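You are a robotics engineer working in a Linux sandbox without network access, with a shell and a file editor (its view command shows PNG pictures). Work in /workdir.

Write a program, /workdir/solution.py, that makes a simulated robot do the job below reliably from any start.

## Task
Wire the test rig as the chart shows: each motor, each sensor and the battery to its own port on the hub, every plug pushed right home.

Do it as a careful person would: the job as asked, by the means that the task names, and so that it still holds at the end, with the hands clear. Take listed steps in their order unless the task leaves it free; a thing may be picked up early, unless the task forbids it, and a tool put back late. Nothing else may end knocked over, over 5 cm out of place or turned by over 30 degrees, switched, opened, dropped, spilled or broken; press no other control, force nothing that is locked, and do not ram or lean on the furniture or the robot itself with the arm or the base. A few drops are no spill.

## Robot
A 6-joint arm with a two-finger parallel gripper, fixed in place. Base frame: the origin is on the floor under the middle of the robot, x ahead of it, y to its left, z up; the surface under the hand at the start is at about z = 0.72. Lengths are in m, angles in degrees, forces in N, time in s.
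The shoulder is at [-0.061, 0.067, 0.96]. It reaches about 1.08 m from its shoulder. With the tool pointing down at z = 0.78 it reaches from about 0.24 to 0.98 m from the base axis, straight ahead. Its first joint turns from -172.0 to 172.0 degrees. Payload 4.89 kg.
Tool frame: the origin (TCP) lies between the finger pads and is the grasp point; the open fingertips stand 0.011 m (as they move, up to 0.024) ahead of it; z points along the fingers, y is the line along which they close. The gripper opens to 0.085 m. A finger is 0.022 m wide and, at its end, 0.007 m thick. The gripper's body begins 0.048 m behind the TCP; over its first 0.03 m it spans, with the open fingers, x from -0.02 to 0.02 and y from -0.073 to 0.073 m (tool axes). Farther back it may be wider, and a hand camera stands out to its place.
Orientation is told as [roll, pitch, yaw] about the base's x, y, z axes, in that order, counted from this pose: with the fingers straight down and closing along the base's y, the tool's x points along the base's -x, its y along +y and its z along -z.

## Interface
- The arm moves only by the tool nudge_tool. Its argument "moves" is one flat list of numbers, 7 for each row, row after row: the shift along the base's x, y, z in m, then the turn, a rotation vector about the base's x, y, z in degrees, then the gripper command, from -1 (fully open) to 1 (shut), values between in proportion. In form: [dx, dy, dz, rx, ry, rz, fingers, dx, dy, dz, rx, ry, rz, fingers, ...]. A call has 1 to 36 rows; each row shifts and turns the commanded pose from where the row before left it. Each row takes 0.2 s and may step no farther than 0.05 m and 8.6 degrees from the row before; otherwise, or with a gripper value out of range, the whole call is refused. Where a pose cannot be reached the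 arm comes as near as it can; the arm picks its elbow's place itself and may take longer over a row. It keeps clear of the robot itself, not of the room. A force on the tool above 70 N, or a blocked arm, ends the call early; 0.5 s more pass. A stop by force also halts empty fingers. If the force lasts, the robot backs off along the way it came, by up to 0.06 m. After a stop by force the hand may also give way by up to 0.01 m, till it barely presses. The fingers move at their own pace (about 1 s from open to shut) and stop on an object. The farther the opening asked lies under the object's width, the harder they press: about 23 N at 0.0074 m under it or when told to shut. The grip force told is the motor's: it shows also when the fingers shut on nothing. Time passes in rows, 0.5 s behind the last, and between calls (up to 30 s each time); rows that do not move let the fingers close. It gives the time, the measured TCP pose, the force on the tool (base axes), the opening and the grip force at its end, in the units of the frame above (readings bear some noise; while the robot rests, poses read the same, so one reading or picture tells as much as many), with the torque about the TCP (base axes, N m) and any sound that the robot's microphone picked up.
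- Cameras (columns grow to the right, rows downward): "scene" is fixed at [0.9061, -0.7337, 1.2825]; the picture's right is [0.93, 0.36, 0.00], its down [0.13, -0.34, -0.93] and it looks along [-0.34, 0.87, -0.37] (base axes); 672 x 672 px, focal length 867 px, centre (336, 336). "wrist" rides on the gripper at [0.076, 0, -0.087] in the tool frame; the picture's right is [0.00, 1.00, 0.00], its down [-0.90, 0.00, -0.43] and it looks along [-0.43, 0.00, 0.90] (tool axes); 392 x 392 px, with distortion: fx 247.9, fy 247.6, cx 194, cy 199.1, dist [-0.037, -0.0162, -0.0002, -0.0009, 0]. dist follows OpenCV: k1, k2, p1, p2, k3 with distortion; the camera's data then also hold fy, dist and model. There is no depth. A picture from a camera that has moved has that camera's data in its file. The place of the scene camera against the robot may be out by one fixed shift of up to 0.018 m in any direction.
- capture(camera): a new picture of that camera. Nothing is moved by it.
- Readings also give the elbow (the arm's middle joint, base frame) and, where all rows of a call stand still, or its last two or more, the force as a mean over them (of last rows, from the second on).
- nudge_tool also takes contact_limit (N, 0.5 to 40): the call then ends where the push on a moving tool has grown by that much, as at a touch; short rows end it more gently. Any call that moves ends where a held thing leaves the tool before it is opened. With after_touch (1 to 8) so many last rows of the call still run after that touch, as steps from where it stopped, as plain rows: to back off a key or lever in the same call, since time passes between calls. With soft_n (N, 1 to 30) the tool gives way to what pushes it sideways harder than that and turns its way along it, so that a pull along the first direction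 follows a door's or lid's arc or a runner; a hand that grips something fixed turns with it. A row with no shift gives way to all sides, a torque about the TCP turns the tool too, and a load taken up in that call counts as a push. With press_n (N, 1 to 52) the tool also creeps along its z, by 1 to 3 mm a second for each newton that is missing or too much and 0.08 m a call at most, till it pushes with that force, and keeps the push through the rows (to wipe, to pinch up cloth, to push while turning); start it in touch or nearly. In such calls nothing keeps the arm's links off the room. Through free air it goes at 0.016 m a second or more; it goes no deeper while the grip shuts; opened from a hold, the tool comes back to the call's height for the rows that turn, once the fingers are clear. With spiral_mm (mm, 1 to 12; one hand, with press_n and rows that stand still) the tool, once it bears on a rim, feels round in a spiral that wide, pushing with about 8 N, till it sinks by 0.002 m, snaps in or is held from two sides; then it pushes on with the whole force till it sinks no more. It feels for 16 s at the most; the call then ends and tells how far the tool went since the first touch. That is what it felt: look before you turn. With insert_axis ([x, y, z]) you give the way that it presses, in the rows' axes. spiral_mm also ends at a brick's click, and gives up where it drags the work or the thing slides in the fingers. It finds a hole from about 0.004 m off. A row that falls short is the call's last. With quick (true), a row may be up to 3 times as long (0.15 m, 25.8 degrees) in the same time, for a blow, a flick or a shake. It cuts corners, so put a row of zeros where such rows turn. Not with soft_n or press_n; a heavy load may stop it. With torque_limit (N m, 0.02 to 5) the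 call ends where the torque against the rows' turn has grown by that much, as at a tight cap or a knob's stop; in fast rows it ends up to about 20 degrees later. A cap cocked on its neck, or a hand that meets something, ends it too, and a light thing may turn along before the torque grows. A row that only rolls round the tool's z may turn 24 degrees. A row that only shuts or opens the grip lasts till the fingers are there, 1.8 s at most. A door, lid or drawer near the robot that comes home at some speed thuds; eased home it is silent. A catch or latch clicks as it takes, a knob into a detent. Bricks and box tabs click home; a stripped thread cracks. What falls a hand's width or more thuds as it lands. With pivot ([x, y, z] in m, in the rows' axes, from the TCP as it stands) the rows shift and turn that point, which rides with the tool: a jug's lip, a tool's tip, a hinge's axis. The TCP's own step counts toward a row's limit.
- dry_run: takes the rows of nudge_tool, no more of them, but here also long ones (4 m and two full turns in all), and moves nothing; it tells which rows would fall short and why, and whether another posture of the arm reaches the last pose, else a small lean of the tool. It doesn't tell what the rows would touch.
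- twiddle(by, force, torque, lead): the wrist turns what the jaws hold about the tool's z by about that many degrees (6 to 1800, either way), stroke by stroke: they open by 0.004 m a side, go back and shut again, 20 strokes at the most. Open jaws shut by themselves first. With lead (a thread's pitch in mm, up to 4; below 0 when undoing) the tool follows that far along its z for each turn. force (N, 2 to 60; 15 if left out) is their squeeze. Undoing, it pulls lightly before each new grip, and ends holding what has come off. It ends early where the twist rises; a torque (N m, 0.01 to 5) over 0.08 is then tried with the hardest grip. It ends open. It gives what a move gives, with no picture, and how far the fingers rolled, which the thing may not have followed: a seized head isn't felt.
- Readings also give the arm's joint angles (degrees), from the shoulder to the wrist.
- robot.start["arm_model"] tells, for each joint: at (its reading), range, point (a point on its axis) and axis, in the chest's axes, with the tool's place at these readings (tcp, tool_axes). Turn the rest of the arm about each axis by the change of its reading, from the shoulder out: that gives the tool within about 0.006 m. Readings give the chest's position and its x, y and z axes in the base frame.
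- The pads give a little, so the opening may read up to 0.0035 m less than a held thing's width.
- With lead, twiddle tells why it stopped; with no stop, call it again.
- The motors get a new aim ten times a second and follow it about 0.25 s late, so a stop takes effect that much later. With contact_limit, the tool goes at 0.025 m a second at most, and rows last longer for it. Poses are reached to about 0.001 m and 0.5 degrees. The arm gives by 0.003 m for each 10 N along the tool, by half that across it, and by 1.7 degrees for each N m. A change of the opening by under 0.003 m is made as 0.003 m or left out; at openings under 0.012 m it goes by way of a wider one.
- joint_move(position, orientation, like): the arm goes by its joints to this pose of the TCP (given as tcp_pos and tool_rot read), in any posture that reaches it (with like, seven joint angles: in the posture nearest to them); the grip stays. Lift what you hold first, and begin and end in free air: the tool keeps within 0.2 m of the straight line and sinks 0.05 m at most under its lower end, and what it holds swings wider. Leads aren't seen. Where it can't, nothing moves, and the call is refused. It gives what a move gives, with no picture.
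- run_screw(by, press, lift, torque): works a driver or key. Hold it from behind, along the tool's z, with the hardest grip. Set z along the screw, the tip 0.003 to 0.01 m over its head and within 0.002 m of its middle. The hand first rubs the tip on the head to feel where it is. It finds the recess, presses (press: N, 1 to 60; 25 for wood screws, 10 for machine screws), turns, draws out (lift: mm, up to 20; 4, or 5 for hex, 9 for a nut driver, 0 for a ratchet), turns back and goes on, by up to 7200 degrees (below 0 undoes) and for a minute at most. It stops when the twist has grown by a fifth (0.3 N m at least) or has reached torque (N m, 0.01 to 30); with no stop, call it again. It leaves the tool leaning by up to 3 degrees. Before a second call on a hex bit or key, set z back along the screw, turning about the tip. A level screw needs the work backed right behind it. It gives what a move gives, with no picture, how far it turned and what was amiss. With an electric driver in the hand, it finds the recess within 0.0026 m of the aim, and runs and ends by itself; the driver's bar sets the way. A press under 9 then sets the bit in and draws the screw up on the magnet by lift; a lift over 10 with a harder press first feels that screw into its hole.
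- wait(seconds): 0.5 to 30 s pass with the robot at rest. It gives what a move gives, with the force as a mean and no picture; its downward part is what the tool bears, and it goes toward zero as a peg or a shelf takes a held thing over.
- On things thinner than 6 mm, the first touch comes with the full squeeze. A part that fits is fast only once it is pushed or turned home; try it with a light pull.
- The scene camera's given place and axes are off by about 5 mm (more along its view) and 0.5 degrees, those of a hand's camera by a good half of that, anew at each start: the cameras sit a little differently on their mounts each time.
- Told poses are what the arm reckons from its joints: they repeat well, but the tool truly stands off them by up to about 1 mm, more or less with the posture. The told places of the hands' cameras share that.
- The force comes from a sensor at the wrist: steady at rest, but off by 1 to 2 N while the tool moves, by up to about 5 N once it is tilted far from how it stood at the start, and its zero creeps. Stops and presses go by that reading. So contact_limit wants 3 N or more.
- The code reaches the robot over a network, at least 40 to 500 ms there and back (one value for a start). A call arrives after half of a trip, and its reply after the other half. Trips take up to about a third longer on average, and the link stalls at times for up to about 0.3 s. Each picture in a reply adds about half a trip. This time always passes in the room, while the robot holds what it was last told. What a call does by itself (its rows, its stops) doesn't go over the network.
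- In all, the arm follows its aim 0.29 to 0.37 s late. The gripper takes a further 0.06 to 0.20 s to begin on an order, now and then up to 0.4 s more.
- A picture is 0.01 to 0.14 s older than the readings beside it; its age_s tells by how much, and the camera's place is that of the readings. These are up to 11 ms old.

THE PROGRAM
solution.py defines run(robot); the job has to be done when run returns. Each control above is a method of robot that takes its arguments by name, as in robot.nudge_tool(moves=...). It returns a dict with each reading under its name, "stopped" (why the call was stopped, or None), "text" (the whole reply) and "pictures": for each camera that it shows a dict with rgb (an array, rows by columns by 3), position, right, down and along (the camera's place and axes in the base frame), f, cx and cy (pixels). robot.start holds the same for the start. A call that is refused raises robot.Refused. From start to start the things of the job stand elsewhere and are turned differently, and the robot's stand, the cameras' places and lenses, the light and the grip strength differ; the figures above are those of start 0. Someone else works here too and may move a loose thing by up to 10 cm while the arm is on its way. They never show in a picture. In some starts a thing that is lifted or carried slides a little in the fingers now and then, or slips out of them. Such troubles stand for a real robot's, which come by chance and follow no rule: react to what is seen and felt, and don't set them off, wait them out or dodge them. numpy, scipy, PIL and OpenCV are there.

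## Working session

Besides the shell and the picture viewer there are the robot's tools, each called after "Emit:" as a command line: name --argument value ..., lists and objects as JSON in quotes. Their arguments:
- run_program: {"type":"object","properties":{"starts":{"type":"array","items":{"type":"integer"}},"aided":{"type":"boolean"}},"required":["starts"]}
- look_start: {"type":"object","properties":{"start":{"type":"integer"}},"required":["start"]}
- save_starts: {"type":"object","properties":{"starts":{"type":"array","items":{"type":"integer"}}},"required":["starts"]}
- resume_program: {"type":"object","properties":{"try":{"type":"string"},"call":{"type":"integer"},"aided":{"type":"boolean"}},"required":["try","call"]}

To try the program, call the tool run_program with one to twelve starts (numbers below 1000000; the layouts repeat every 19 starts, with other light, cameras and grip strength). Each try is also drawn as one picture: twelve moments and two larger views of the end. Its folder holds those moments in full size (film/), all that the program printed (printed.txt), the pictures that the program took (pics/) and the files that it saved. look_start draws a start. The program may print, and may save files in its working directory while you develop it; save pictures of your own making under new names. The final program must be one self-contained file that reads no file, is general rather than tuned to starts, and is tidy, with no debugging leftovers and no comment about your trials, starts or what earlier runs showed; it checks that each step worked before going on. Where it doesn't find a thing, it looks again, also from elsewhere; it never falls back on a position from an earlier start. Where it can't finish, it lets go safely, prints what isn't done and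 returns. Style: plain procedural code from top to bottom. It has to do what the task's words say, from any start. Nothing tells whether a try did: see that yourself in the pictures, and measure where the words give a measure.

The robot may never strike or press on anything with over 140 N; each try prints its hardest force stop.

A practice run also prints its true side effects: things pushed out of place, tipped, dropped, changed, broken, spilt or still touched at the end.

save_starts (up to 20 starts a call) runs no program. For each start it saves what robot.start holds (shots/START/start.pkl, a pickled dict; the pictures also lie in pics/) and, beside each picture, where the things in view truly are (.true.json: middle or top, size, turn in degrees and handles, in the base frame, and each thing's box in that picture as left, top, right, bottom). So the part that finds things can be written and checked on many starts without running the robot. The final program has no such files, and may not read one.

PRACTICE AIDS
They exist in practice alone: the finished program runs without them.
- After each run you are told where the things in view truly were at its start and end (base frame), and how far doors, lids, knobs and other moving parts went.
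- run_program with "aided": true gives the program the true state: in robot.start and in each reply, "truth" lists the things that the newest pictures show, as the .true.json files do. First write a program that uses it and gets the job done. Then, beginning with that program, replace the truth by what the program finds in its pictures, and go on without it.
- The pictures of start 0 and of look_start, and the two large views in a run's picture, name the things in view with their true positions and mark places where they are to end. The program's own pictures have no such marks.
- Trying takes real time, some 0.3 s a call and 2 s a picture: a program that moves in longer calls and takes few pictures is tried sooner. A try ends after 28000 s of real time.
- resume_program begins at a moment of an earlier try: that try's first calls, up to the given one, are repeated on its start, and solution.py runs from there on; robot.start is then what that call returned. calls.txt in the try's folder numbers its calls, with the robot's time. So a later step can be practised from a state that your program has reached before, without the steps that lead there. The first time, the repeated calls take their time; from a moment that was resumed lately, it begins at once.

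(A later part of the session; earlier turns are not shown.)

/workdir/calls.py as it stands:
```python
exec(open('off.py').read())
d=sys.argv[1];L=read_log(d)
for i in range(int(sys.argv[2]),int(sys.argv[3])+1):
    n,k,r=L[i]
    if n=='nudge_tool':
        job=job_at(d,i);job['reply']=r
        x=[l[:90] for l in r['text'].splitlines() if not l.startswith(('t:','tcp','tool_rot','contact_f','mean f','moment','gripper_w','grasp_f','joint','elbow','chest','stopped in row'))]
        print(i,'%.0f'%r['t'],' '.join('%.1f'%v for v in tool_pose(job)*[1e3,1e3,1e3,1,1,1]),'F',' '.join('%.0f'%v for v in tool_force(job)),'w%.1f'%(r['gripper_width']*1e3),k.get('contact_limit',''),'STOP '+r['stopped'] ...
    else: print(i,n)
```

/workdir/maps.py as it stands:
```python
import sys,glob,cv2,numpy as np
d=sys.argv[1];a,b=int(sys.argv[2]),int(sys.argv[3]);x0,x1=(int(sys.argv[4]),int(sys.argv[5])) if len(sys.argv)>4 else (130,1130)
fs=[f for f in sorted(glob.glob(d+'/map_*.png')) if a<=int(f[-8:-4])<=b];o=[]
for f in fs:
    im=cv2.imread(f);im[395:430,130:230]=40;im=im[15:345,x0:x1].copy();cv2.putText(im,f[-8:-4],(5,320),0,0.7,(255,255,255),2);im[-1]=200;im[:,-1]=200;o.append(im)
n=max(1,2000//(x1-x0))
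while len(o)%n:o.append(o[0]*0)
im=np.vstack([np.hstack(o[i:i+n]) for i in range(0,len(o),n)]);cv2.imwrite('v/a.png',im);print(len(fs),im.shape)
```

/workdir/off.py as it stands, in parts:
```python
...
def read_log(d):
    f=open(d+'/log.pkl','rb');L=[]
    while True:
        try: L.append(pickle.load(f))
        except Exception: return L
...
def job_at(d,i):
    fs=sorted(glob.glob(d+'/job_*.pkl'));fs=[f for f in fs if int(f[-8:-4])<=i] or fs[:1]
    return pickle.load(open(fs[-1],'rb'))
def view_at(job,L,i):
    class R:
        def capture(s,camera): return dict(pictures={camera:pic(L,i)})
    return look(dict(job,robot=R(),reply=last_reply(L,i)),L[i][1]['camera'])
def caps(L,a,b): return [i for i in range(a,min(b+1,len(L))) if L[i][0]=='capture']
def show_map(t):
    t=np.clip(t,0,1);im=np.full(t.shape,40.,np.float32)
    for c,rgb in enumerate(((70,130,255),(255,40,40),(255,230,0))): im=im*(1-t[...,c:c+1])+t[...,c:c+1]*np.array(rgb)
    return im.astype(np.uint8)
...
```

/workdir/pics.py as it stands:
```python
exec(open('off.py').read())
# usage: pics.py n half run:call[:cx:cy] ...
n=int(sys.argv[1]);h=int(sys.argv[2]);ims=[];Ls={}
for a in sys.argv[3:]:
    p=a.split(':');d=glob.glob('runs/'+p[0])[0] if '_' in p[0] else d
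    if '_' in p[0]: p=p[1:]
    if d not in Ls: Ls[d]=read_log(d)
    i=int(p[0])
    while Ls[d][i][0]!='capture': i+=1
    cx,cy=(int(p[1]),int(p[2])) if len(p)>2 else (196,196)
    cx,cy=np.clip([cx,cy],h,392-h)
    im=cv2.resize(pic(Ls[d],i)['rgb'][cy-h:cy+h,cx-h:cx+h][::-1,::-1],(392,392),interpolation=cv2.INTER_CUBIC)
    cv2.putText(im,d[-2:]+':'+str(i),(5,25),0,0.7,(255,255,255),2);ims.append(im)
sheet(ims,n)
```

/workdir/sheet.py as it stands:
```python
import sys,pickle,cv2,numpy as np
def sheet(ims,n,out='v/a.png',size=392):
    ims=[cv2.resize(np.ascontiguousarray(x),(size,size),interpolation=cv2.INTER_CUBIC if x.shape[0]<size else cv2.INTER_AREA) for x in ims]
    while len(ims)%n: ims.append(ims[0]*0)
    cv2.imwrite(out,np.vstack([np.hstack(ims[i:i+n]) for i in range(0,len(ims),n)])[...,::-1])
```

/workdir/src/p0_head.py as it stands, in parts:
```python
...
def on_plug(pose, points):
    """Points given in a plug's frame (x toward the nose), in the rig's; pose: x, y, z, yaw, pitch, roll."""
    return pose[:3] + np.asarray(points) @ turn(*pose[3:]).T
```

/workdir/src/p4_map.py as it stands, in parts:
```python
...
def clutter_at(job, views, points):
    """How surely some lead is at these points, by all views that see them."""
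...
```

View /workdir/v/a.png

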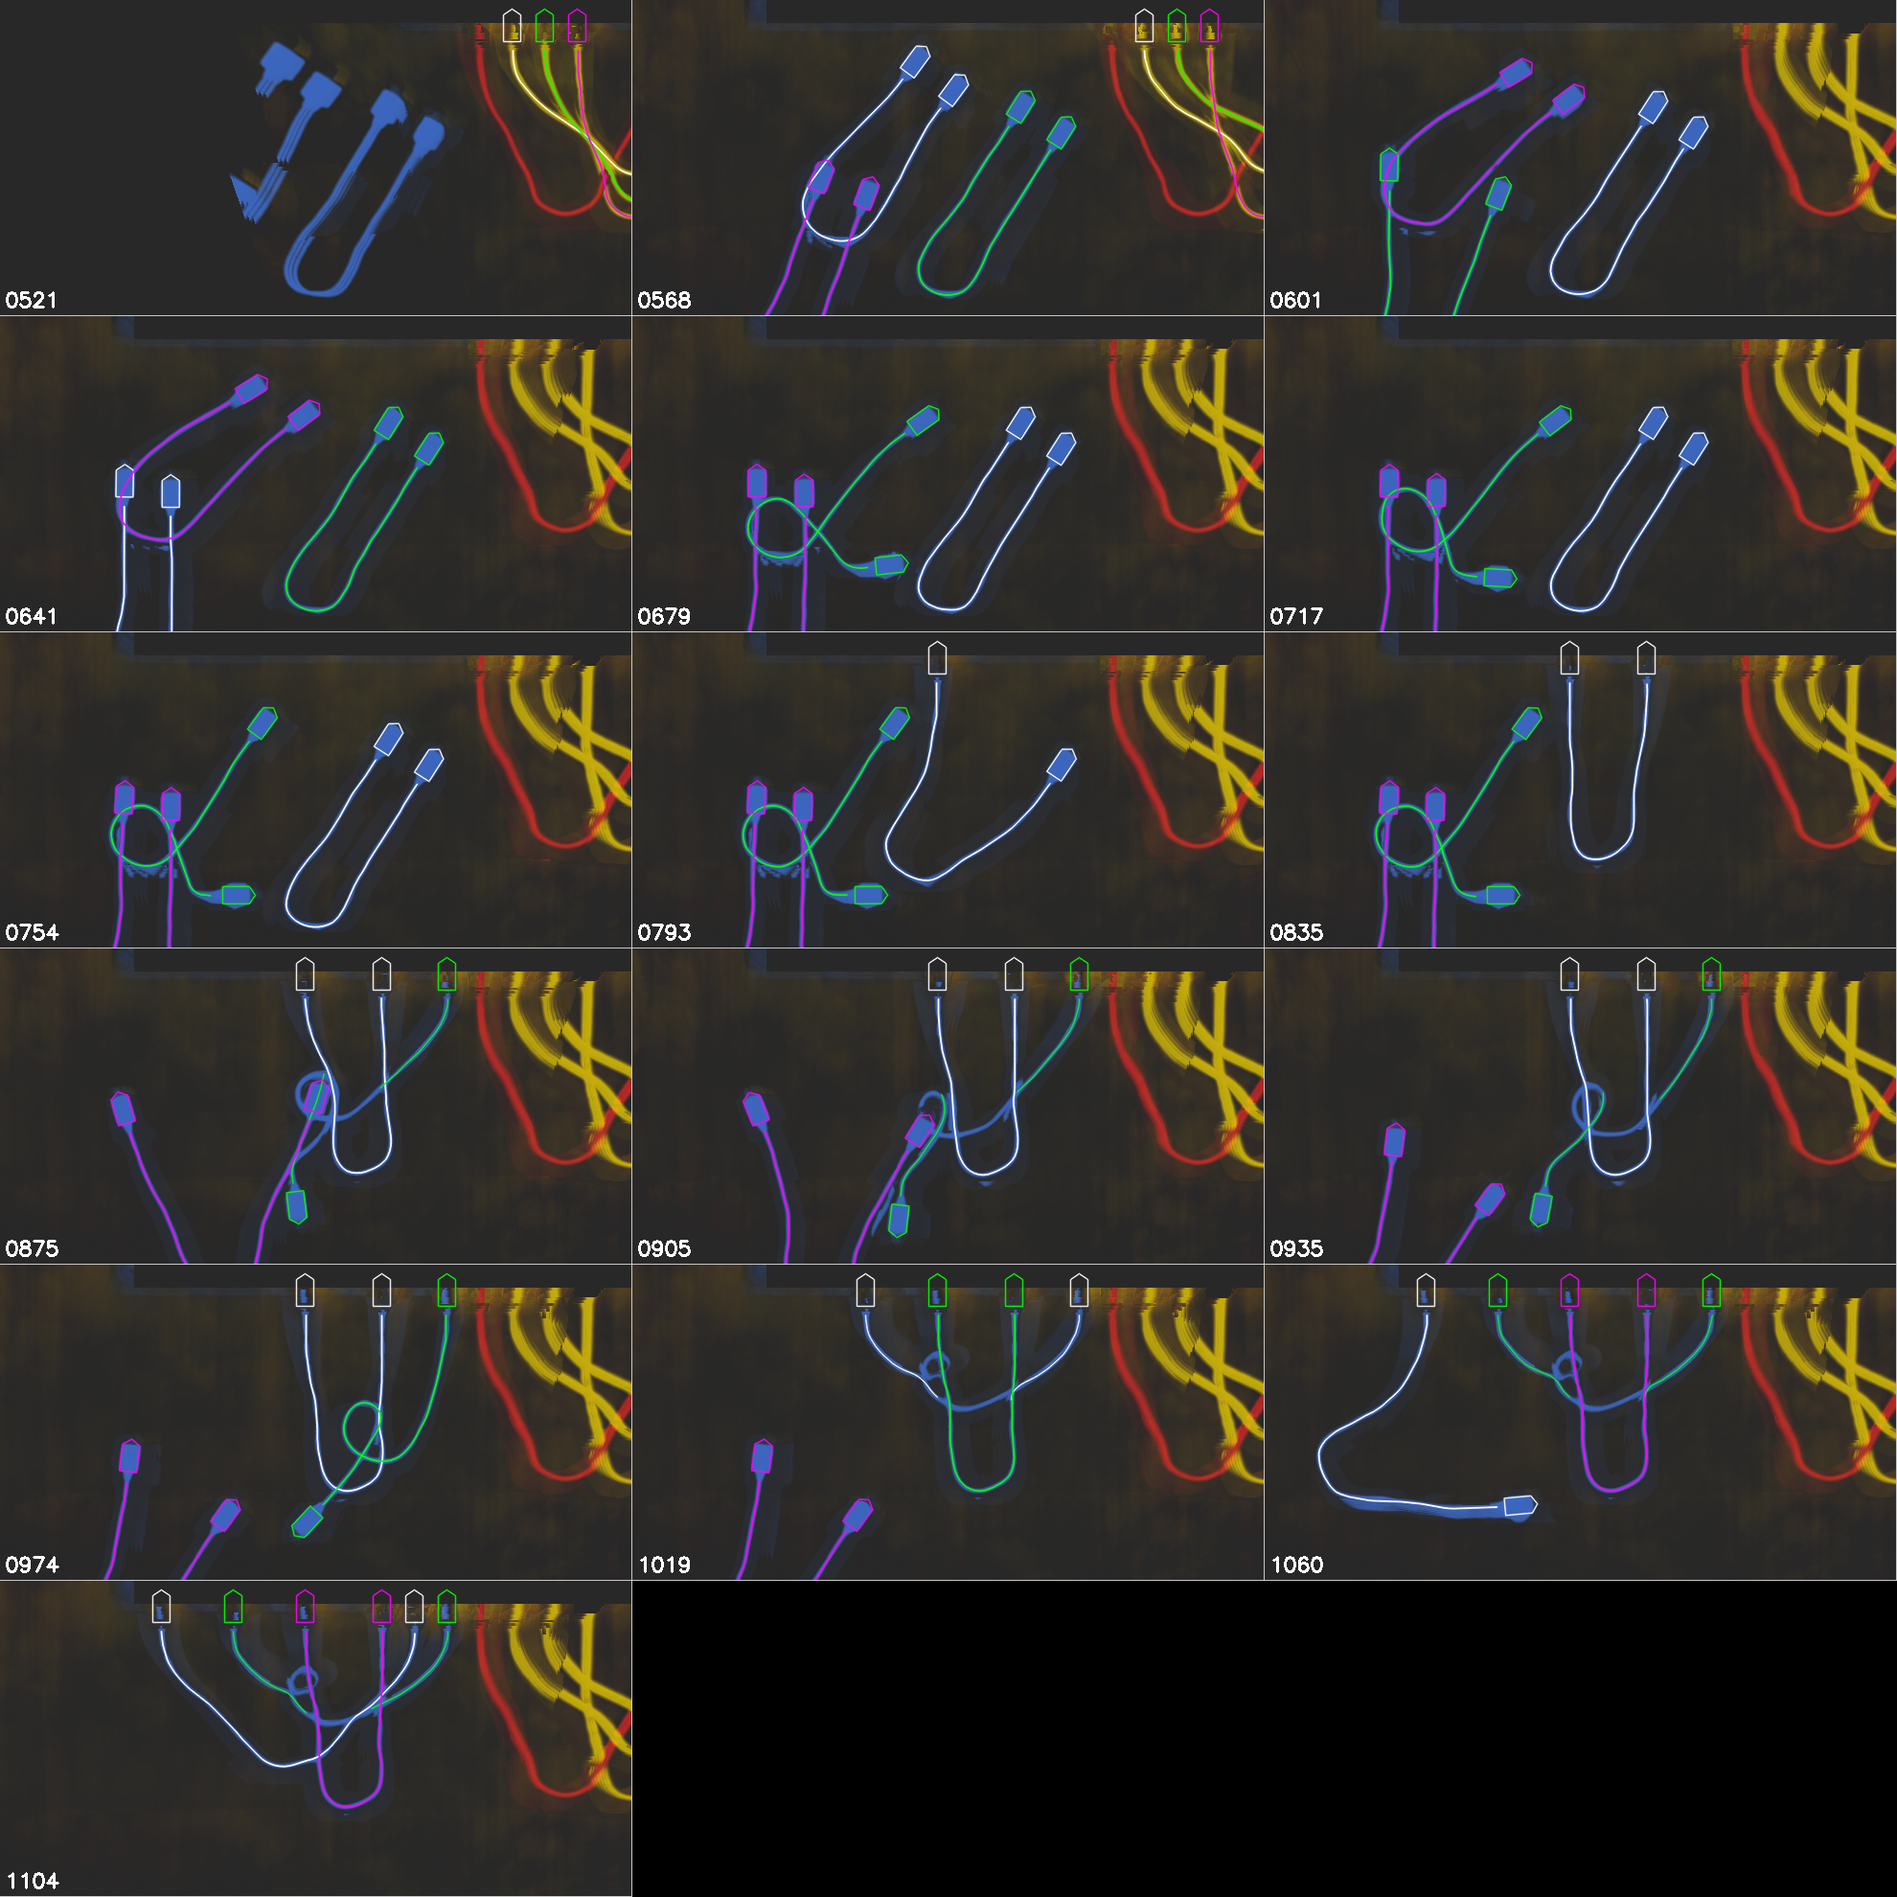

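```bash
cd /workdir; for s in 4 8 9 10 13 14 15 16 17; do tail -1 runs/011_start$s/printed.txt; tail -1 runs/011_start$s/calls.txt; done; ALL=1 python3 brief.py runs/011_start16 560 880; for s in 4 8 10 13 14 17 9 15; do echo "--- $s"; python3 brief.py runs/011_start$s; done
```

```text
real 3019 cpu 409
1350 2168.0 s nudge_tool
real 3618 cpu 409
1354 2752.7 s nudge_tool
real 2772 cpu 351
1187 1990.1 s nudge_tool
real 3281 cpu 432
1373 2318.7 s nudge_tool
real 3585 cpu 517
1545 2595.7 s nudge_tool
real 2892 cpu 323
1065 2157.7 s nudge_tool
real 2589 cpu 334
1116 1844.9 s nudge_tool
real 5767 cpu 779
2430 4084.4 s nudge_tool
real 2842 cpu 367
1177 1856.0 s nudge_tool

568 12 s8 B Y | B>371 (-170 303 -21) c2 w18.0 put [-159. 371. -0.]
601 6 s8 B m45 | B>323 (-188 256 -21) c2 w18.0 put [-170. 323. 0.]
641 8 s8 B m57 | B>275 (-60 238 -59) c0 w18.0 put [-261. 275. -45.]
679 8 s8 B m52 | B>275 (-244 232 -84) c0 w18.0 put [-259. 275. -45.]
717 8 s8 B m52 | B>227 (-94 197 -52) c0 w18.0 put [-80. 227. -35.]
754 8 s8 B m53 | ARM (-97 95 -32) c0 w18.0 OK
793 8 s9 B m58 | M1 (-123 53 -34) c0 w18.0 OK
835 8 s10 B | M3 (-80 227 -36) c2 w18.0 OK
875 8 s11 B m34 | B>302
--- 4
Y>-449 Y>-401 Y>-353 Y>-305 TOUCH
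251 8 s1 Y | S3 (-124 -87 43) c25 a-26 h-8 w18.1 shed back 0.0181 None put [-260. -47. 45.]
290 8 s1 Y m59 | S3 not there
315 8 s1 Y | S3 (-262 -44 8 92 1 6) c0 pinch 6 3.2 [37. -16.]
352 8 s1 Y | S3 not there
377 8 s1 Y | S3 (-226 -61 8 92 2 -2) cinf  pinch 13 3.2 [-47. -88.]
414 8 s1 Y m53 | S3 not there
439 8 s1 Y | S3 (-263 -146 10 91 7 2) c0 pinch 3 2.7 [29. -27.]
473 8 s1 Y | S3 (-234 -172 10 92 9 2) c0 w18.1 o-1.8 x8.7 x6.6 OK-1.5
 PWR
569 6 s3 R | BATTERY (-25 -38 36) cinf  pinch 3 2.7 [-56. -22.]
 BATTERY
652 12 s4 B R Y | S1 (-238 -354 8 -63 1 -5) cinf  pinch 3 3.2 [22. 33.]
 S1
729 8 s5 Y m56 | COLOUR (-249 -316 9 -103 6 1) c0 w18.1 OK
 S2 RANGE B>371 B>323 B>275 B>227 ARM M1 M3 RIGHT M2 LEFT
1215 6 s14 B P P P P P P P P P P P P P P
1349 10 s14 B R Y
--- 8
Y>-449 Y>-401 Y>-353 Y>-305 TOUCH
252 8 s1 Y m57 | S3 (-115 -89 45) c16 a24 h-2 w18.0 back 0.018 None put [-110. -90. 45.]
 S3 BATTERY PWR S1 COLOUR S2 RANGE B>275 B>227
689 8 s8 B m41 | ARM (-200 176 60) c19 a18 h-2 w18.0 back 0.018 None put [-149. 126. 33.]
 ARM
772 8 s9 B | M1 (-118 -6 44) c36 a-30 h-8 pinch 17 2.9 [-18. 36.]
806 8 s9 B m59 | M1 (-130 10 39) c29 a22 h-2 w18.0 back 0.018 None put [-111. 49. -17.]
847 8 s9 B m58 | M1 (-98 25 12 -2 17 -2) c84 a-20 h-8 pinch 18 2.4 [1. 40.]
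909 12 s9 B m54 R Y
909 12 s9 B m54 | M1 (-100 21 11 -4 14 1) c58 a-30 h-8 w18.5 shed o7.0 x3.9 x17.3 x5.3 x11.8 x12.6 OK-1.4
 M3 RIGHT
1053 8 s12 B | M2 (-92 311 -26) c2 w18.0 o-6.0 back 0.018 None put [-100. 301. -29.]
1097 8 s12 B proud {'PWR': 2.1} P PWR True 2.9
 LEFT
1170 8 s13 B | M2 (-68 280 -6) c14 a-8 h-8 w18.0 o-6.5 OK6.9
1213 8 s14 B P P P P P P P P P P P P P P
1353 10 s14 B R Y
--- 10
Y>-449 Y>-401 Y>-353
172 8 s0 Y m14 | Y>-305 (-137 -215 -2) c0 w18.0 put [-110. -305. -5.]
212 8 s0 Y m17 | S3 (-35 -123 2) c0 w18.0 OK
255 8 s1 Y m17 | TOUCH (-33 -173 2) c0 w18.0 OK
306 12 s2 B m59 R Y m18 | PWR (-85 2 4) c0 w18.0 OK
 BATTERY
390 12 s4 B R Y m18 | S1 (-110 -305 -6) c2 w18.0 OK
 COLOUR S2 RANGE B>275 B>419 B>371 B>323
722 8 s8 B m13 | M1 (-129 176 2) c0 w18.0 OK
764 8 s9 B m13 | ARM (-124 218 -6) c0 w18.0 OK
803 8 s10 B m29 | M3 (-192 271 36) c2 w18.0 OK
846 8 s11 B m53 | RIGHT (-173 172 12 76 4 17) c11 a4 h-2 w18.3 back 0.0183 None put [-250. 171. 45.]
887 8 s11 B[3.1] m59 | RIGHT (-233 133 13 134 -19 90) c2 w14.7
923 8 s11 B | RIGHT (-214 122 11 102 -0 -15) c2 w19.5 back 0.0195 None put [-239. 113. 45.]
963 8 s11 B | RIGHT (-211 110 10 98 -2 -14) c2 w19.5 back 0.0195 None put [-240. 100. 45.]
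1001 8 s11 B | RIGHT (-207 110 11 92 -5 -14) c3 w19.2 back 0.0192 None put [-230. 101. 45.]
1038 8 s11 B | RIGHT (-210 104 11 95 -1 2) c12 a-8 h-8 w20.1 back 0.0201 None put [-230. 93. 45.]
1075 8 s11 B | RIGHT (-209 102 10 94 -1 -17) c2 a-6 h-6 w18.3 x10.1 x10.5 x12.6 OK
 M2
1175 8 s13 B | LEFT (-97 379 70) c0 pinch 3 3.3 [25. -31.]
 LEFT
1241 6 s14 B m46 P P P P P P P P P P P P P P
1372 10 s14 B m48 R Y
--- 13
58 10 s0 B R Y m25 | Y>-449 (-107 -378 -30) c17 a24 h-2 w17.9 put [-180. -449. -45.]
99 8 s0 Y m23 | Y>-401 (-82 -335 -30) c19 a24 h-2 w17.9 put [-130. -401. -45.]
137 8 s0 Y m23 | Y>-353 (-128 -224 -2) c18 a24 h-2 w17.9 put [-90. -353. -31.]
175 8 s0 Y m15 | Y>-305 (-124 -174 8) c20 a-24 h-8 w17.9 shed put [-81. -305. -14.]
215 8 s0 Y m15 | TOUCH (-115 -129 7) c20 a-24 h-8 w17.9 shed back 0.0179 None put [-111. -149. 1.]
255 8 s0 Y m16 | S3 (-121 -79 6) c21 a-24 h-8 w17.9 shed back 0.0179 None put [-120. -89. 1.]
294 8 s0 Y m16 | S3 (-121 -89 3) c19 a24 h-2 w17.9 back 0.0179 None put [-119. -89. 6.]
335 8 s0 Y m16 | TOUCH (-120 -148 1) c20 a24 h-2 w17.9 OK
378 8 s1 Y m17 | S3 (-113 -89 40) c16 a-8 h-8 w17.9 OK
425 12 s2 B R Y m17 | BATTERY (-109 -38 -1) c10 a-8 h-8 w17.9 OK
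 PWR
507 12 s4 B R Y m17 | S1 (-80 -305 -12) c20 a24 h-2 w17.9 back 0.0179 None put [-79. -294. -11.]
547 8 s4 Y m16 | COLOUR (-94 -352 -15) c20 a24 h-2 w17.9 back 0.0179 None put [-91. -352. -12.]
585 8 s4 Y m16 | S1 (-80 -294 -8) c21 a24 h-2 w17.9 back 0.0179 None put [-79. -294. -11.]
623 8 s4 Y m16 | COLOUR (-91 -352 -11) c19 a24 h-2 w17.9 OK
664 8 s5 Y m51 | S1 (-51 -288 -12) c152 a-30 h-8 pinch 3 3.0 [-60. -6.]
698 8 s5 Y m51 | S1 (-76 -268 7) c59 a24 h-2 pinch 10 3.0 [-56. -21.]
732 8 s5 Y m52 | S1 (-126 -274 10) c20 a-24 h-8 w17.9 shed back 0.0179 None put [-121. -284. 36.]
 S1
823 12 s6 B Y | S2 (-130 -401 -45) c15 a22 h-2 w17.9 back 0.0179 None put [-129. -401. -42.]
862 8 s6 Y | S2 (-129 -401 -42) c16 a24 h-2 w17.9 back 0.0179 None put [-129. -401. -41.]
900 8 s6 Y | S2 (-129 -401 -41) c17 a24 h-2 w17.9 back 0.0179 None put [-130. -401. -42.]
 S2 RANGE B>371 B>323
1089 6 s8 B m54 | B>275 (-144 204 18) cinf  pinch 6 3.0 [-32. 24.]
 B>275 B>227 M1 ARM M3 RIGHT M2 LEFT
1405 6 s14 B P P P P P P P P P P P P P P
1544 10 s14 B R Y
--- 14
Y>-449 Y>-401 Y>-353
172 8 s0 Y m16 | Y>-305 (-137 -200 17) c10 w17.9 put [-120. -305. -7.]
209 8 s0 Y m16 | TOUCH (-153 -140 -13) c1 w17.9 OK
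248 8 s1 Y m16 | S3 (-93 -105 34) c11 w17.9 OK
295 12 s2 B m26 R Y m17 | PWR (-98 -3 7) c4 w17.9 OK
 BATTERY
377 12 s4 B m27 R Y m18 | S1 (-120 -305 -6) c2 w17.9 OK
 COLOUR
466 12 s6 B m27 Y | S2 (-119 -400 -45) c2 w17.9 OK
 RANGE
551 10 s8 B m26 Y | B>371 (-36 344 -1) c0 w17.9 put [-80. 371. 8.]
589 8 s8 B m16 | B>323 (-41 295 -5) c0 w17.9 put [-80. 323. 14.]
 B>275 B>227 ARM M1 M3 RIGHT M2 LEFT
930 6 s14 B P P P P P P P P P P P P P P
1064 10 s14 B R Y
--- 17
Y>-449
95 8 s0 Y m15 | Y>-401 (-158 -295 -12) c0 w18.1 put [-201. -401. -45.]
132 8 s0 Y m20 | Y>-353 (-156 -240 19) c0 w18.1 put [-150. -353. -14.]
170 8 s0 Y m18 | Y>-305 (-169 -192 20) c0 w18.1 put [-160. -304. -15.]
207 8 s0 Y m19 | S3 (-89 -110 -8) c0 w18.1 OK
246 8 s1 Y m20 | TOUCH (-80 -171 -2) c0 w18.1 OK
296 12 s2 B R Y m20 | BATTERY (-77 -25 26) c0 w18.1 OK
 PWR
381 12 s4 B R Y m21 | S1 (-159 -305 -15) c2 w18.1 OK
424 8 s5 Y m3 | COLOUR (-134 -363 -61) c0 w18.1 OK
472 12 s6 B Y m3 | S2 (-176 -378 8 -114 6 3) c2 w18.1 OK
 RANGE B>371 B>323 B>275 B>227
720 8 s8 B m27 | M1 (-73 141 -26) c0 w18.1 OK
761 8 s9 B m34 | ARM (-30 176 -32) cinf  pinch 3 3.7 [-40. 1.]
 ARM
836 8 s10 B m56 | M3 (-129 233 69) cinf  pinch 3 3.0 [-79. -11.]
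 RIGHT M3 M2 LEFT
1042 6 s14 B P P P P P P P P P P P P P P
1176 10 s14 B m56 R Y
--- 9
Y>-449 Y>-401
133 8 s0 Y | Y>-353 (-119 -151 8 23 3 -5) c4 w17.9 shed put [-120. -354. -36.]
 Y>-305 S3 TOUCH BATTERY PWR S1 COLOUR S2 RANGE B>371
623 8 s8 B m52 | B>323 (-178 268 -32) c33 a-30 h-8 pinch 20 3.0 [-39. 92.]
 B>275 B>227
735 8 s8 B m53 | ARM (-107 116 -14) cinf  pinch 3 2.7 [-9. 39.]
 M1 ARM M3
893 8 s11 B m42 | B>302 (-193 165 9 -39 4 -1) c16 a14 h-2 w17.9 put [-160. 303. 8.]
 RIGHT M2 LEFT
1048 6 s14 B P P P P P P P P P P P P P P
1186 10 s14 B R Y
--- 15
Y>-449 Y>-401 Y>-353 Y>-305 TOUCH S3
308 12 s2 B m24 R Y | PWR (-52 -2 -11) c2 w17.9 OK
 BATTERY
396 12 s4 B m24 R Y | S1 (-121 -305 -37) c2 w17.9 OK
438 8 s5 Y m57 | COLOUR (-260 -335 -100) c13 a10 h-2 L-10 w17.9 back 0.0179 None put [-110. -305. -45.]
 COLOUR
527 12 s6 B m24 Y | S2 (-90 -401 -45) c2 w17.9 OK
 RANGE
612 10 s8 B m24 Y | B>371 (-96 309 11) c0 w17.9 put [-120. 371. 30.]
645 6 s8 B m21 | B>323 (-86 260 11) c0 w17.9 put [-90. 323. 28.]
 B>275
717 6 s8 B m14 | B>227 (-74 158 -1) c0 w17.9 put [-81. 227. 18.]
750 6 s8 B m13 | ARM (-64 102 8) c0 w17.9 OK
789 6 s9 B m13 | M1 (-56 54 -7) c0 w17.9 OK
827 6 s10 B m13 | M3 (-80 226 18) c2 w17.9 OK
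 RIGHT M2 LEFT
982 6 s14 B P P P P P P P P P P P P P P
1115 10 s14 B R Y
```

```bash
cd /workdir; python3 calls.py runs/011_start13 59 72 | cut -c1-120; cat > r2.py <<'E'
exec(open('off.py').read())
d=sys.argv[1];L=read_log(d);ims=[]
for a in sys.argv[2:]:
    i=int(a);job=job_at(d,i);v=view_at(job,L,i)
    ims.append(np.ascontiguousarray(v['rgb'][::-1,::-1]));ims.append(show_map(v['tint'])[::-1,::-1].copy())
    m=np.clip(v['tint'].max(2)*255,0,255).astype(np.uint8);ims.append(cv2.applyColorMap(m,cv2.COLORMAP_JET)[::-1,::-1,::-1].copy())
sheet(ims,3)
E
python3 r2.py runs/011_start13 60 62 66
```

```text
59 106 -32.5 -303.5 109.3 0.1 -0.1 -0.1 F -0 0 1 w85.1  
60 capture
61 107 -30.9 -378.1 109.8 0.1 -0.1 -0.1 F -0 1 0 w85.1  
62 capture
63 109 -51.7 -440.9 110.4 0.1 -0.1 -0.2 F 0 -0 0 w85.1  
64 capture
65 111 -127.0 -378.0 109.9 0.1 0.0 0.2 F 0 -0 0 w85.1  
66 capture
67 113 -86.7 -390.3 110.0 -30.4 0.1 0.1 F -0 -0 -0 w26.2  
68 115 -86.7 -390.1 64.9 -30.8 -0.2 -0.1 F -0 -0 0 w26.2  
69 116 -86.7 -389.9 66.5 -30.3 0.2 0.1 F -0 -0 0 w26.2 6 
70 117 -87.1 -390.0 65.4 -30.3 -0.2 -0.1 F -0 0 1 w26.2 6 
71 118 -85.6 -389.3 65.4 -30.7 0.1 0.1 F -0 -0 0 w26.2 6 
72 121 -86.5 -389.8 29.5 -30.7 0.1 0.1 F -0 0 0 w26.2 4 
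```

View /workdir/v/a.png

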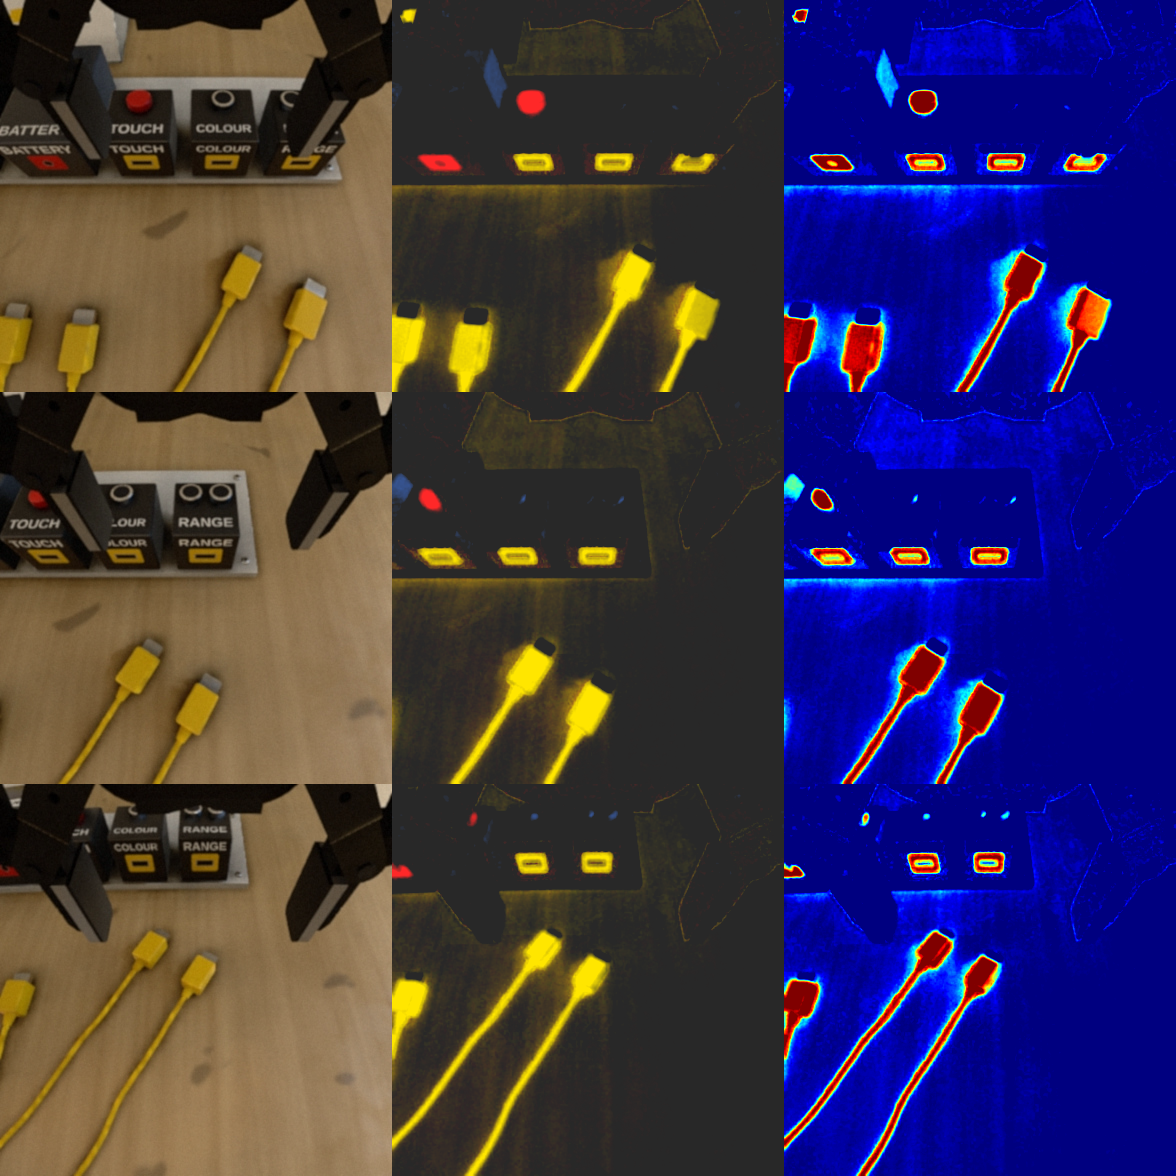

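```bash
cd /workdir; cat > r3.py <<'E'
exec(open('off.py').read())
import re
def firsts(d):
    out=[]
    for l in open(d+'/notes.txt'):
        m=re.match(r'\[(\d+)\] +pose \[(.*?)\] (c\S+)',l)
        if m: out.append((int(m[1]),np.array([float(x) for x in m[2].split()])*[1e-3,1e-3,1e-3,1,1,1],m[3]))
    return out
if __name__=='__main__':
  for d in sorted(glob.glob('runs/01[01]_*')):
    L=read_log(d);F=firsts(d);txt=''
    for i,pose,c in F[:3]:
        job=job_at(d,i);V=[view_at(job,L,k) for k in caps(L,i-7,i)]
        top=on_plug(pose,[(a,b,0.0075) for a in(-.008,0,.008) for b in (-.004,.004)])
        halo=on_plug(pose,[(a,b,-0.006) for a in(-.008,0,.008) for b in (-.013,.013)])
        cab=on_plug(pose,[(a,0,-0.002) for a in(-.026,-.03)])
        txt+=' | %s top %.2f halo %.2f cab %.2f'%(c,np.median(clutter_at(job,V,top)),clutter_at(job,V,halo).max(),clutter_at(job,V,cab).max())
    print(d[5:],txt)
E
python3 r3.py
```

```text
010_start0  | c0 top 1.12 halo 0.14 cab 1.10 | c0 top 1.10 halo 0.20 cab 1.07 | c0 top 1.13 halo 0.13 cab 1.10
010_start1  | c0 top 0.97 halo 0.26 cab 1.01 | c0 top 0.96 halo 0.33 cab 0.99 | c2 top 1.19 halo 0.19 cab 1.20
010_start15  | c0 top 1.12 halo 0.34 cab 1.09 | c0 top 1.13 halo 0.30 cab 1.11 | c0 top 1.11 halo 0.21 cab 1.10
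010_start3  | c1 top 1.19 halo 0.11 cab 1.20 | c0 top 1.18 halo 0.09 cab 1.19 | c0 top 1.17 halo 0.08 cab 1.17
010_start4  | c0 top 0.93 halo 0.10 cab 0.99 | c0 top 0.93 halo 0.08 cab 1.02 | c6 top 1.03 halo 0.29 cab 1.03
010_start5  | c0 top 0.97 halo 0.18 cab 1.05 | c1 top 0.98 halo 0.41 cab 1.00 | c0 top 1.10 halo 0.21 cab 1.14
010_start6  | c2 top 1.13 halo 0.20 cab 1.20 | cinf top 1.12 halo 0.17 cab 1.16 | c0 top 1.09 halo 0.10 cab 1.19
010_start7  | c0 top 1.12 halo 0.12 cab 1.14 | c0 top 1.13 halo 0.08 cab 1.11 | c2 top 1.13 halo 0.08 cab 1.15
011_start10  | c0 top 1.14 halo 0.14 cab 1.19 | c0 top 1.13 halo 0.15 cab 1.19 | c0 top 1.12 halo 0.16 cab 1.20
011_start11  | c0 top 1.15 halo 0.28 cab 1.18
011_start13  | c17 top 0.99 halo 0.57 cab 1.01 | c19 top 1.02 halo 0.59 cab 1.04 | c18 top 1.02 halo 0.50 cab 0.99
011_start14  | c0 top 1.08 halo 0.34 cab 1.11 | c0 top 1.07 halo 0.36 cab 1.11 | c3 top 1.06 halo 0.49 cab 1.14
011_start15  | c2 top 1.20 halo 0.43 cab 1.13 | c2 top 1.20 halo 0.47 cab 1.15 | c0 top 1.08 halo 0.25 cab 1.13
011_start16  | c0 top 1.17 halo 0.14 cab 1.19 | c0 top 1.18 halo 0.20 cab 1.19 | c0 top 1.16 halo 0.20 cab 1.19
011_start17  | c0 top 1.09 halo 0.17 cab 1.18 | c0 top 1.06 halo 0.16 cab 1.18 | c0 top 1.11 halo 0.21 cab 1.19
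011_start3  | c0 top 1.13 halo 0.15 cab 1.20
011_start4  | c0 top 1.20 halo 0.27 cab 1.20 | c0 top 1.20 halo 0.34 cab 1.20 | c0 top 1.10 halo 0.11 cab 1.20
011_start5  | c39 top 1.14 halo 0.61 cab 1.00 | c0 top 1.13 halo 0.36 cab 1.10 | c0 top 1.15 halo 0.22 cab 1.08
011_start8  | c19 top 1.20 halo 0.65 cab 1.18 | c14 top 1.20 halo 0.64 cab 1.18 | c16 top 1.14 halo 0.59 cab 1.14
011_start9  | c2 top 0.98 halo 0.46 cab 0.95 | c10 top 0.88 halo 0.49 cab 1.00 | c4 top 0.99 halo 0.36 cab 1.01
```

```bash
cd /workdir; python3 calls.py runs/011_start10 930 950 | grep -v capture | cut -c1-120; python3 calls.py runs/011_start10 1082 1110 | grep -v capture| cut -c1-120; python3 pics.py 4 196 011_start4:292 294 296 298 354 356 358 360 011_start10:925 927 929 931
```

```text
930 1555 -234.9 122.6 110.8 -0.2 0.0 0.2 F -0 0 0 w85.2  
932 1560 -213.5 119.4 110.3 102.2 0.0 0.0 F -1 0 -0 w25.5  
933 1561 -214.1 120.8 68.5 102.1 0.0 0.0 F -0 0 0 w25.5  
934 1563 -214.1 120.8 68.5 101.6 0.0 0.0 F -0 0 0 w25.5 6 
935 1564 -214.1 119.6 68.6 102.1 0.0 0.0 F -0 0 0 w25.5 6 
936 1565 -214.1 120.4 69.3 102.1 0.0 0.0 F -0 -0 0 w25.5 6 
937 1567 -213.3 120.2 32.4 102.1 0.0 0.0 F -0 -0 0 w25.5 4 
938 1569 -213.4 120.3 32.6 102.1 0.0 0.0 F -1 -0 1 w19.5  
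939 1570 -213.4 120.3 32.7 101.6 0.0 0.0 F -0 -0 0 w19.5  
940 1574 -214.3 120.4 90.0 101.6 0.0 0.0 F -0 -0 -1 w19.5 6.5 
941 1577 -258.4 92.9 90.0 45.4 0.3 0.2 F 0 0 0 w19.5 6.5 
942 1580 -240.9 111.8 38.2 45.0 0.2 -0.2 F -0 -0 0 w19.5 6.5 
943 1581 -241.0 111.7 38.1 45.0 0.2 -0.2 F 0 -0 0 w19.5  
944 1582 -241.0 111.6 32.1 45.0 0.2 -0.2 F 0 -0 1 w19.5 4 STOP 2: the force on the tool changed by
945 1584 -241.1 111.6 32.1 45.0 0.2 -0.2 F -0 0 0 w28.5  
946 1585 -241.8 111.7 110.0 45.0 0.2 -0.2 F -0 -0 -0 w27.9  
947 1586 -241.7 111.7 110.0 45.0 0.2 -0.2 F -0 0 -0 w27.9  
948 1588 -79.2 -68.4 189.8 0.1 0.0 0.0 F -1 0 -0 w84.9  
950 1590 -80.5 104.1 189.8 0.2 -0.1 0.0 F -0 -0 -1 w84.9  
1082 1806 -229.6 101.3 110.7 -0.0 -0.1 0.1 F -0 0 -0 w85.2  
1084 1811 -209.0 96.8 110.2 94.5 -0.1 0.2 F -0 0 0 w26.4  
1085 1812 -208.1 95.4 65.0 94.0 0.1 -0.3 F -0 -0 0 w26.4  
1086 1814 -208.9 95.7 64.9 94.5 -0.1 0.2 F -0 -0 0 w26.4 6 
1087 1816 -209.0 95.9 28.6 94.0 0.1 -0.3 F -0 0 0 w26.4 4 
1088 1818 -208.9 95.8 28.7 94.1 0.1 -0.3 F 0 -0 0 w18.3  
1089 1819 -208.9 95.8 28.7 94.1 0.1 -0.3 F -0 -0 0 w18.3  
1090 1823 -209.0 95.8 101.5 94.1 0.0 0.1 F -0 -0 -1 w18.3 8.5 
1091 1831 -94.4 230.7 101.9 15.5 1.1 0.0 F -0 -0 -0 w18.3 8.5 
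1092 1833 -72.3 257.0 102.0 0.1 1.5 0.0 F -0 -0 -0 w18.3 8.5 
1093 1836 -47.8 257.0 55.8 0.1 1.5 0.0 F -0 0 0 w18.3 8.5 
1095 1838 -36.0 256.3 51.3 0.1 1.5 0.0 F -1 0 0 w18.3 6 
1096 1840 -36.6 257.6 50.2 0.1 1.5 0.0 F -0 -0 -0 w18.3 6 
1097 1841 -36.7 257.6 51.5 -0.4 1.0 -0.2 F -0 -0 0 w18.3 6 
1098 1842 -37.0 256.4 51.3 0.1 1.4 0.4 F -0 -0 -0 w18.3 6 
1099 1844 -29.5 257.0 52.4 0.3 2.0 0.3 F -2 0 2 w18.3 21 STOP 9: the force on the tool changed by
1100 1846 -38.9 256.4 51.1 0.4 1.4 0.2 F 0 -0 0 w18.3 20 
1101 1847 -38.9 256.9 50.3 -0.2 -3.7 0.2 F 0 0 -0 w18.3 6 
1102 1848 -38.0 256.9 50.3 0.3 -3.5 -0.3 F -0 -1 0 w18.3 6 
1103 1851 -31.5 257.3 49.7 0.4 -2.9 0.0 F -2 -0 -1 w18.3 21 STOP 9: the force on the tool changed by
1104 1853 -40.1 257.1 50.7 0.1 -3.5 -0.2 F 0 -0 -0 w18.3 20 
1105 1854 -35.8 257.4 50.7 0.2 6.3 0.2 F -0 -0 -0 w18.0 6 
1106 1855 -34.4 257.2 51.7 -0.2 6.3 -0.2 F -0 0 -0 w18.0 6 
1107 1856 -34.8 256.0 51.6 -0.2 6.3 -0.1 F -0 0 -0 w18.0 6 
1108 1858 -35.5 257.1 51.5 0.3 6.8 0.0 F -0 -0 -0 w18.0 6 
1109 1860 -30.2 257.7 51.2 0.2 7.4 0.2 F -2 0 0 w18.0 21 STOP 8: the force on the tool changed by
1110 1861 -37.4 257.8 51.2 0.2 6.5 -0.1 F 0 -0 -1 w18.0 20 
```

View /workdir/v/a.png

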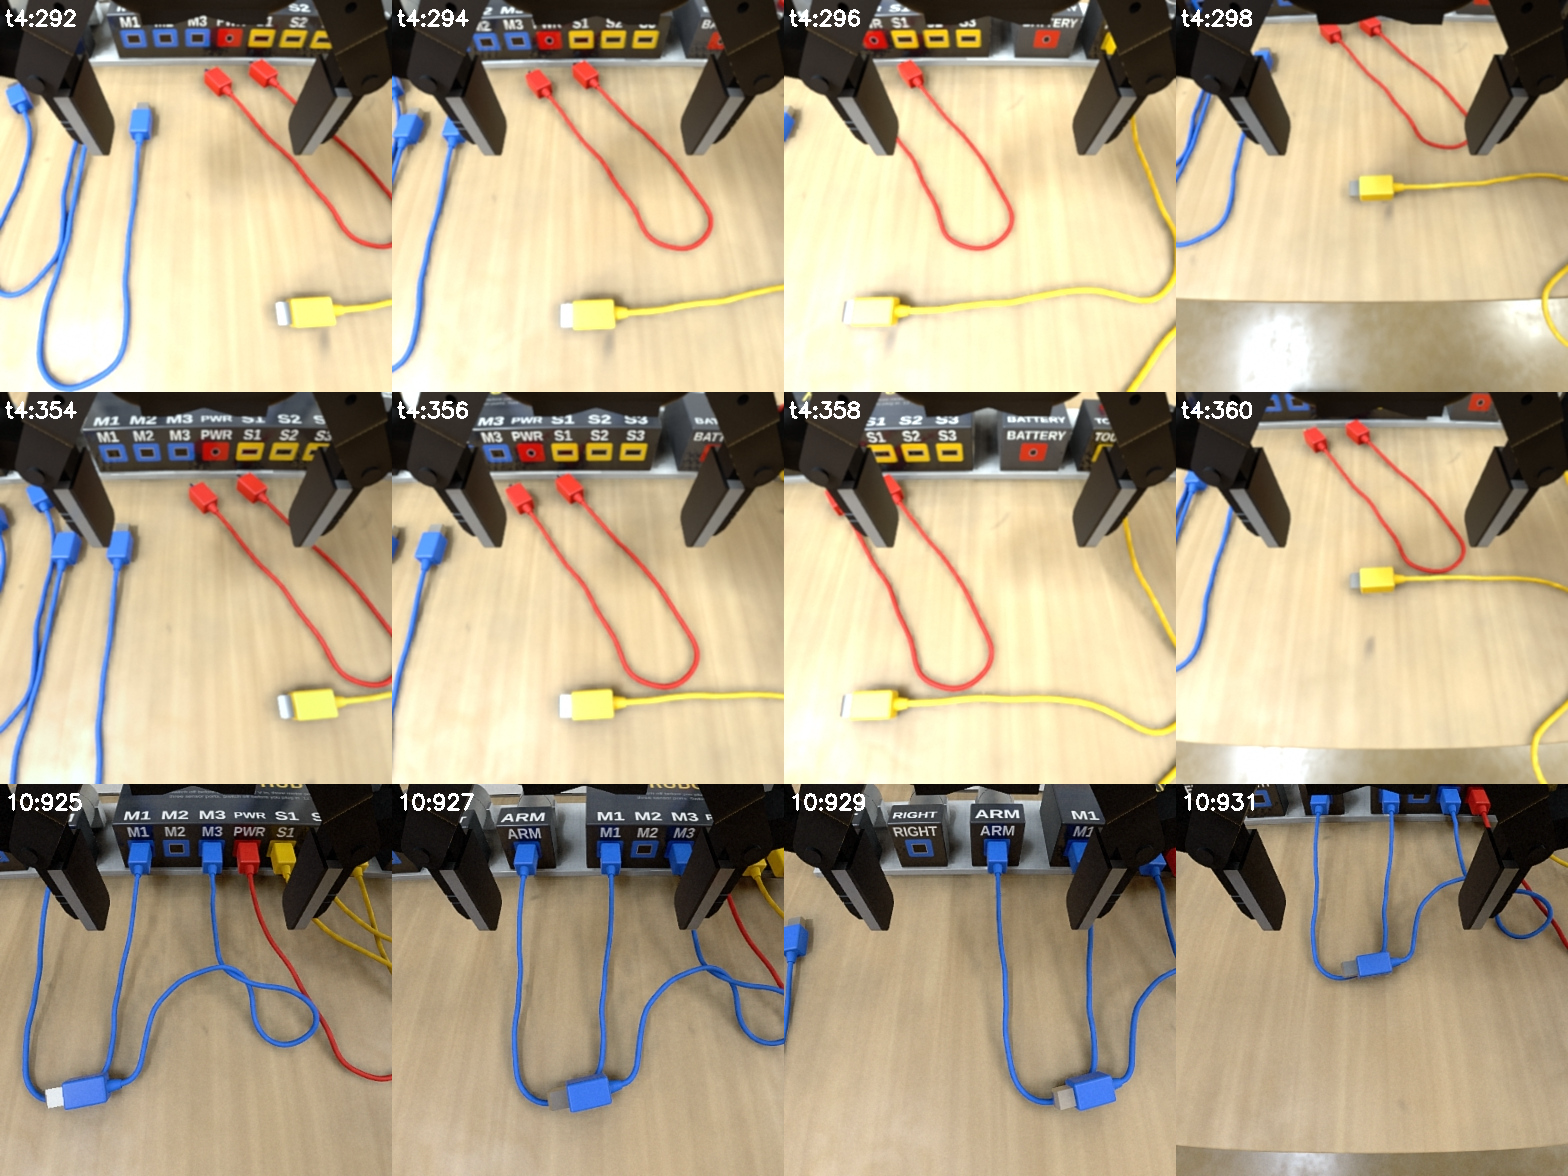

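```bash
cd /workdir; python3 maps.py runs/011_start8 600 1400 160 820
```

```text
16 (1980, 1980, 3)
```

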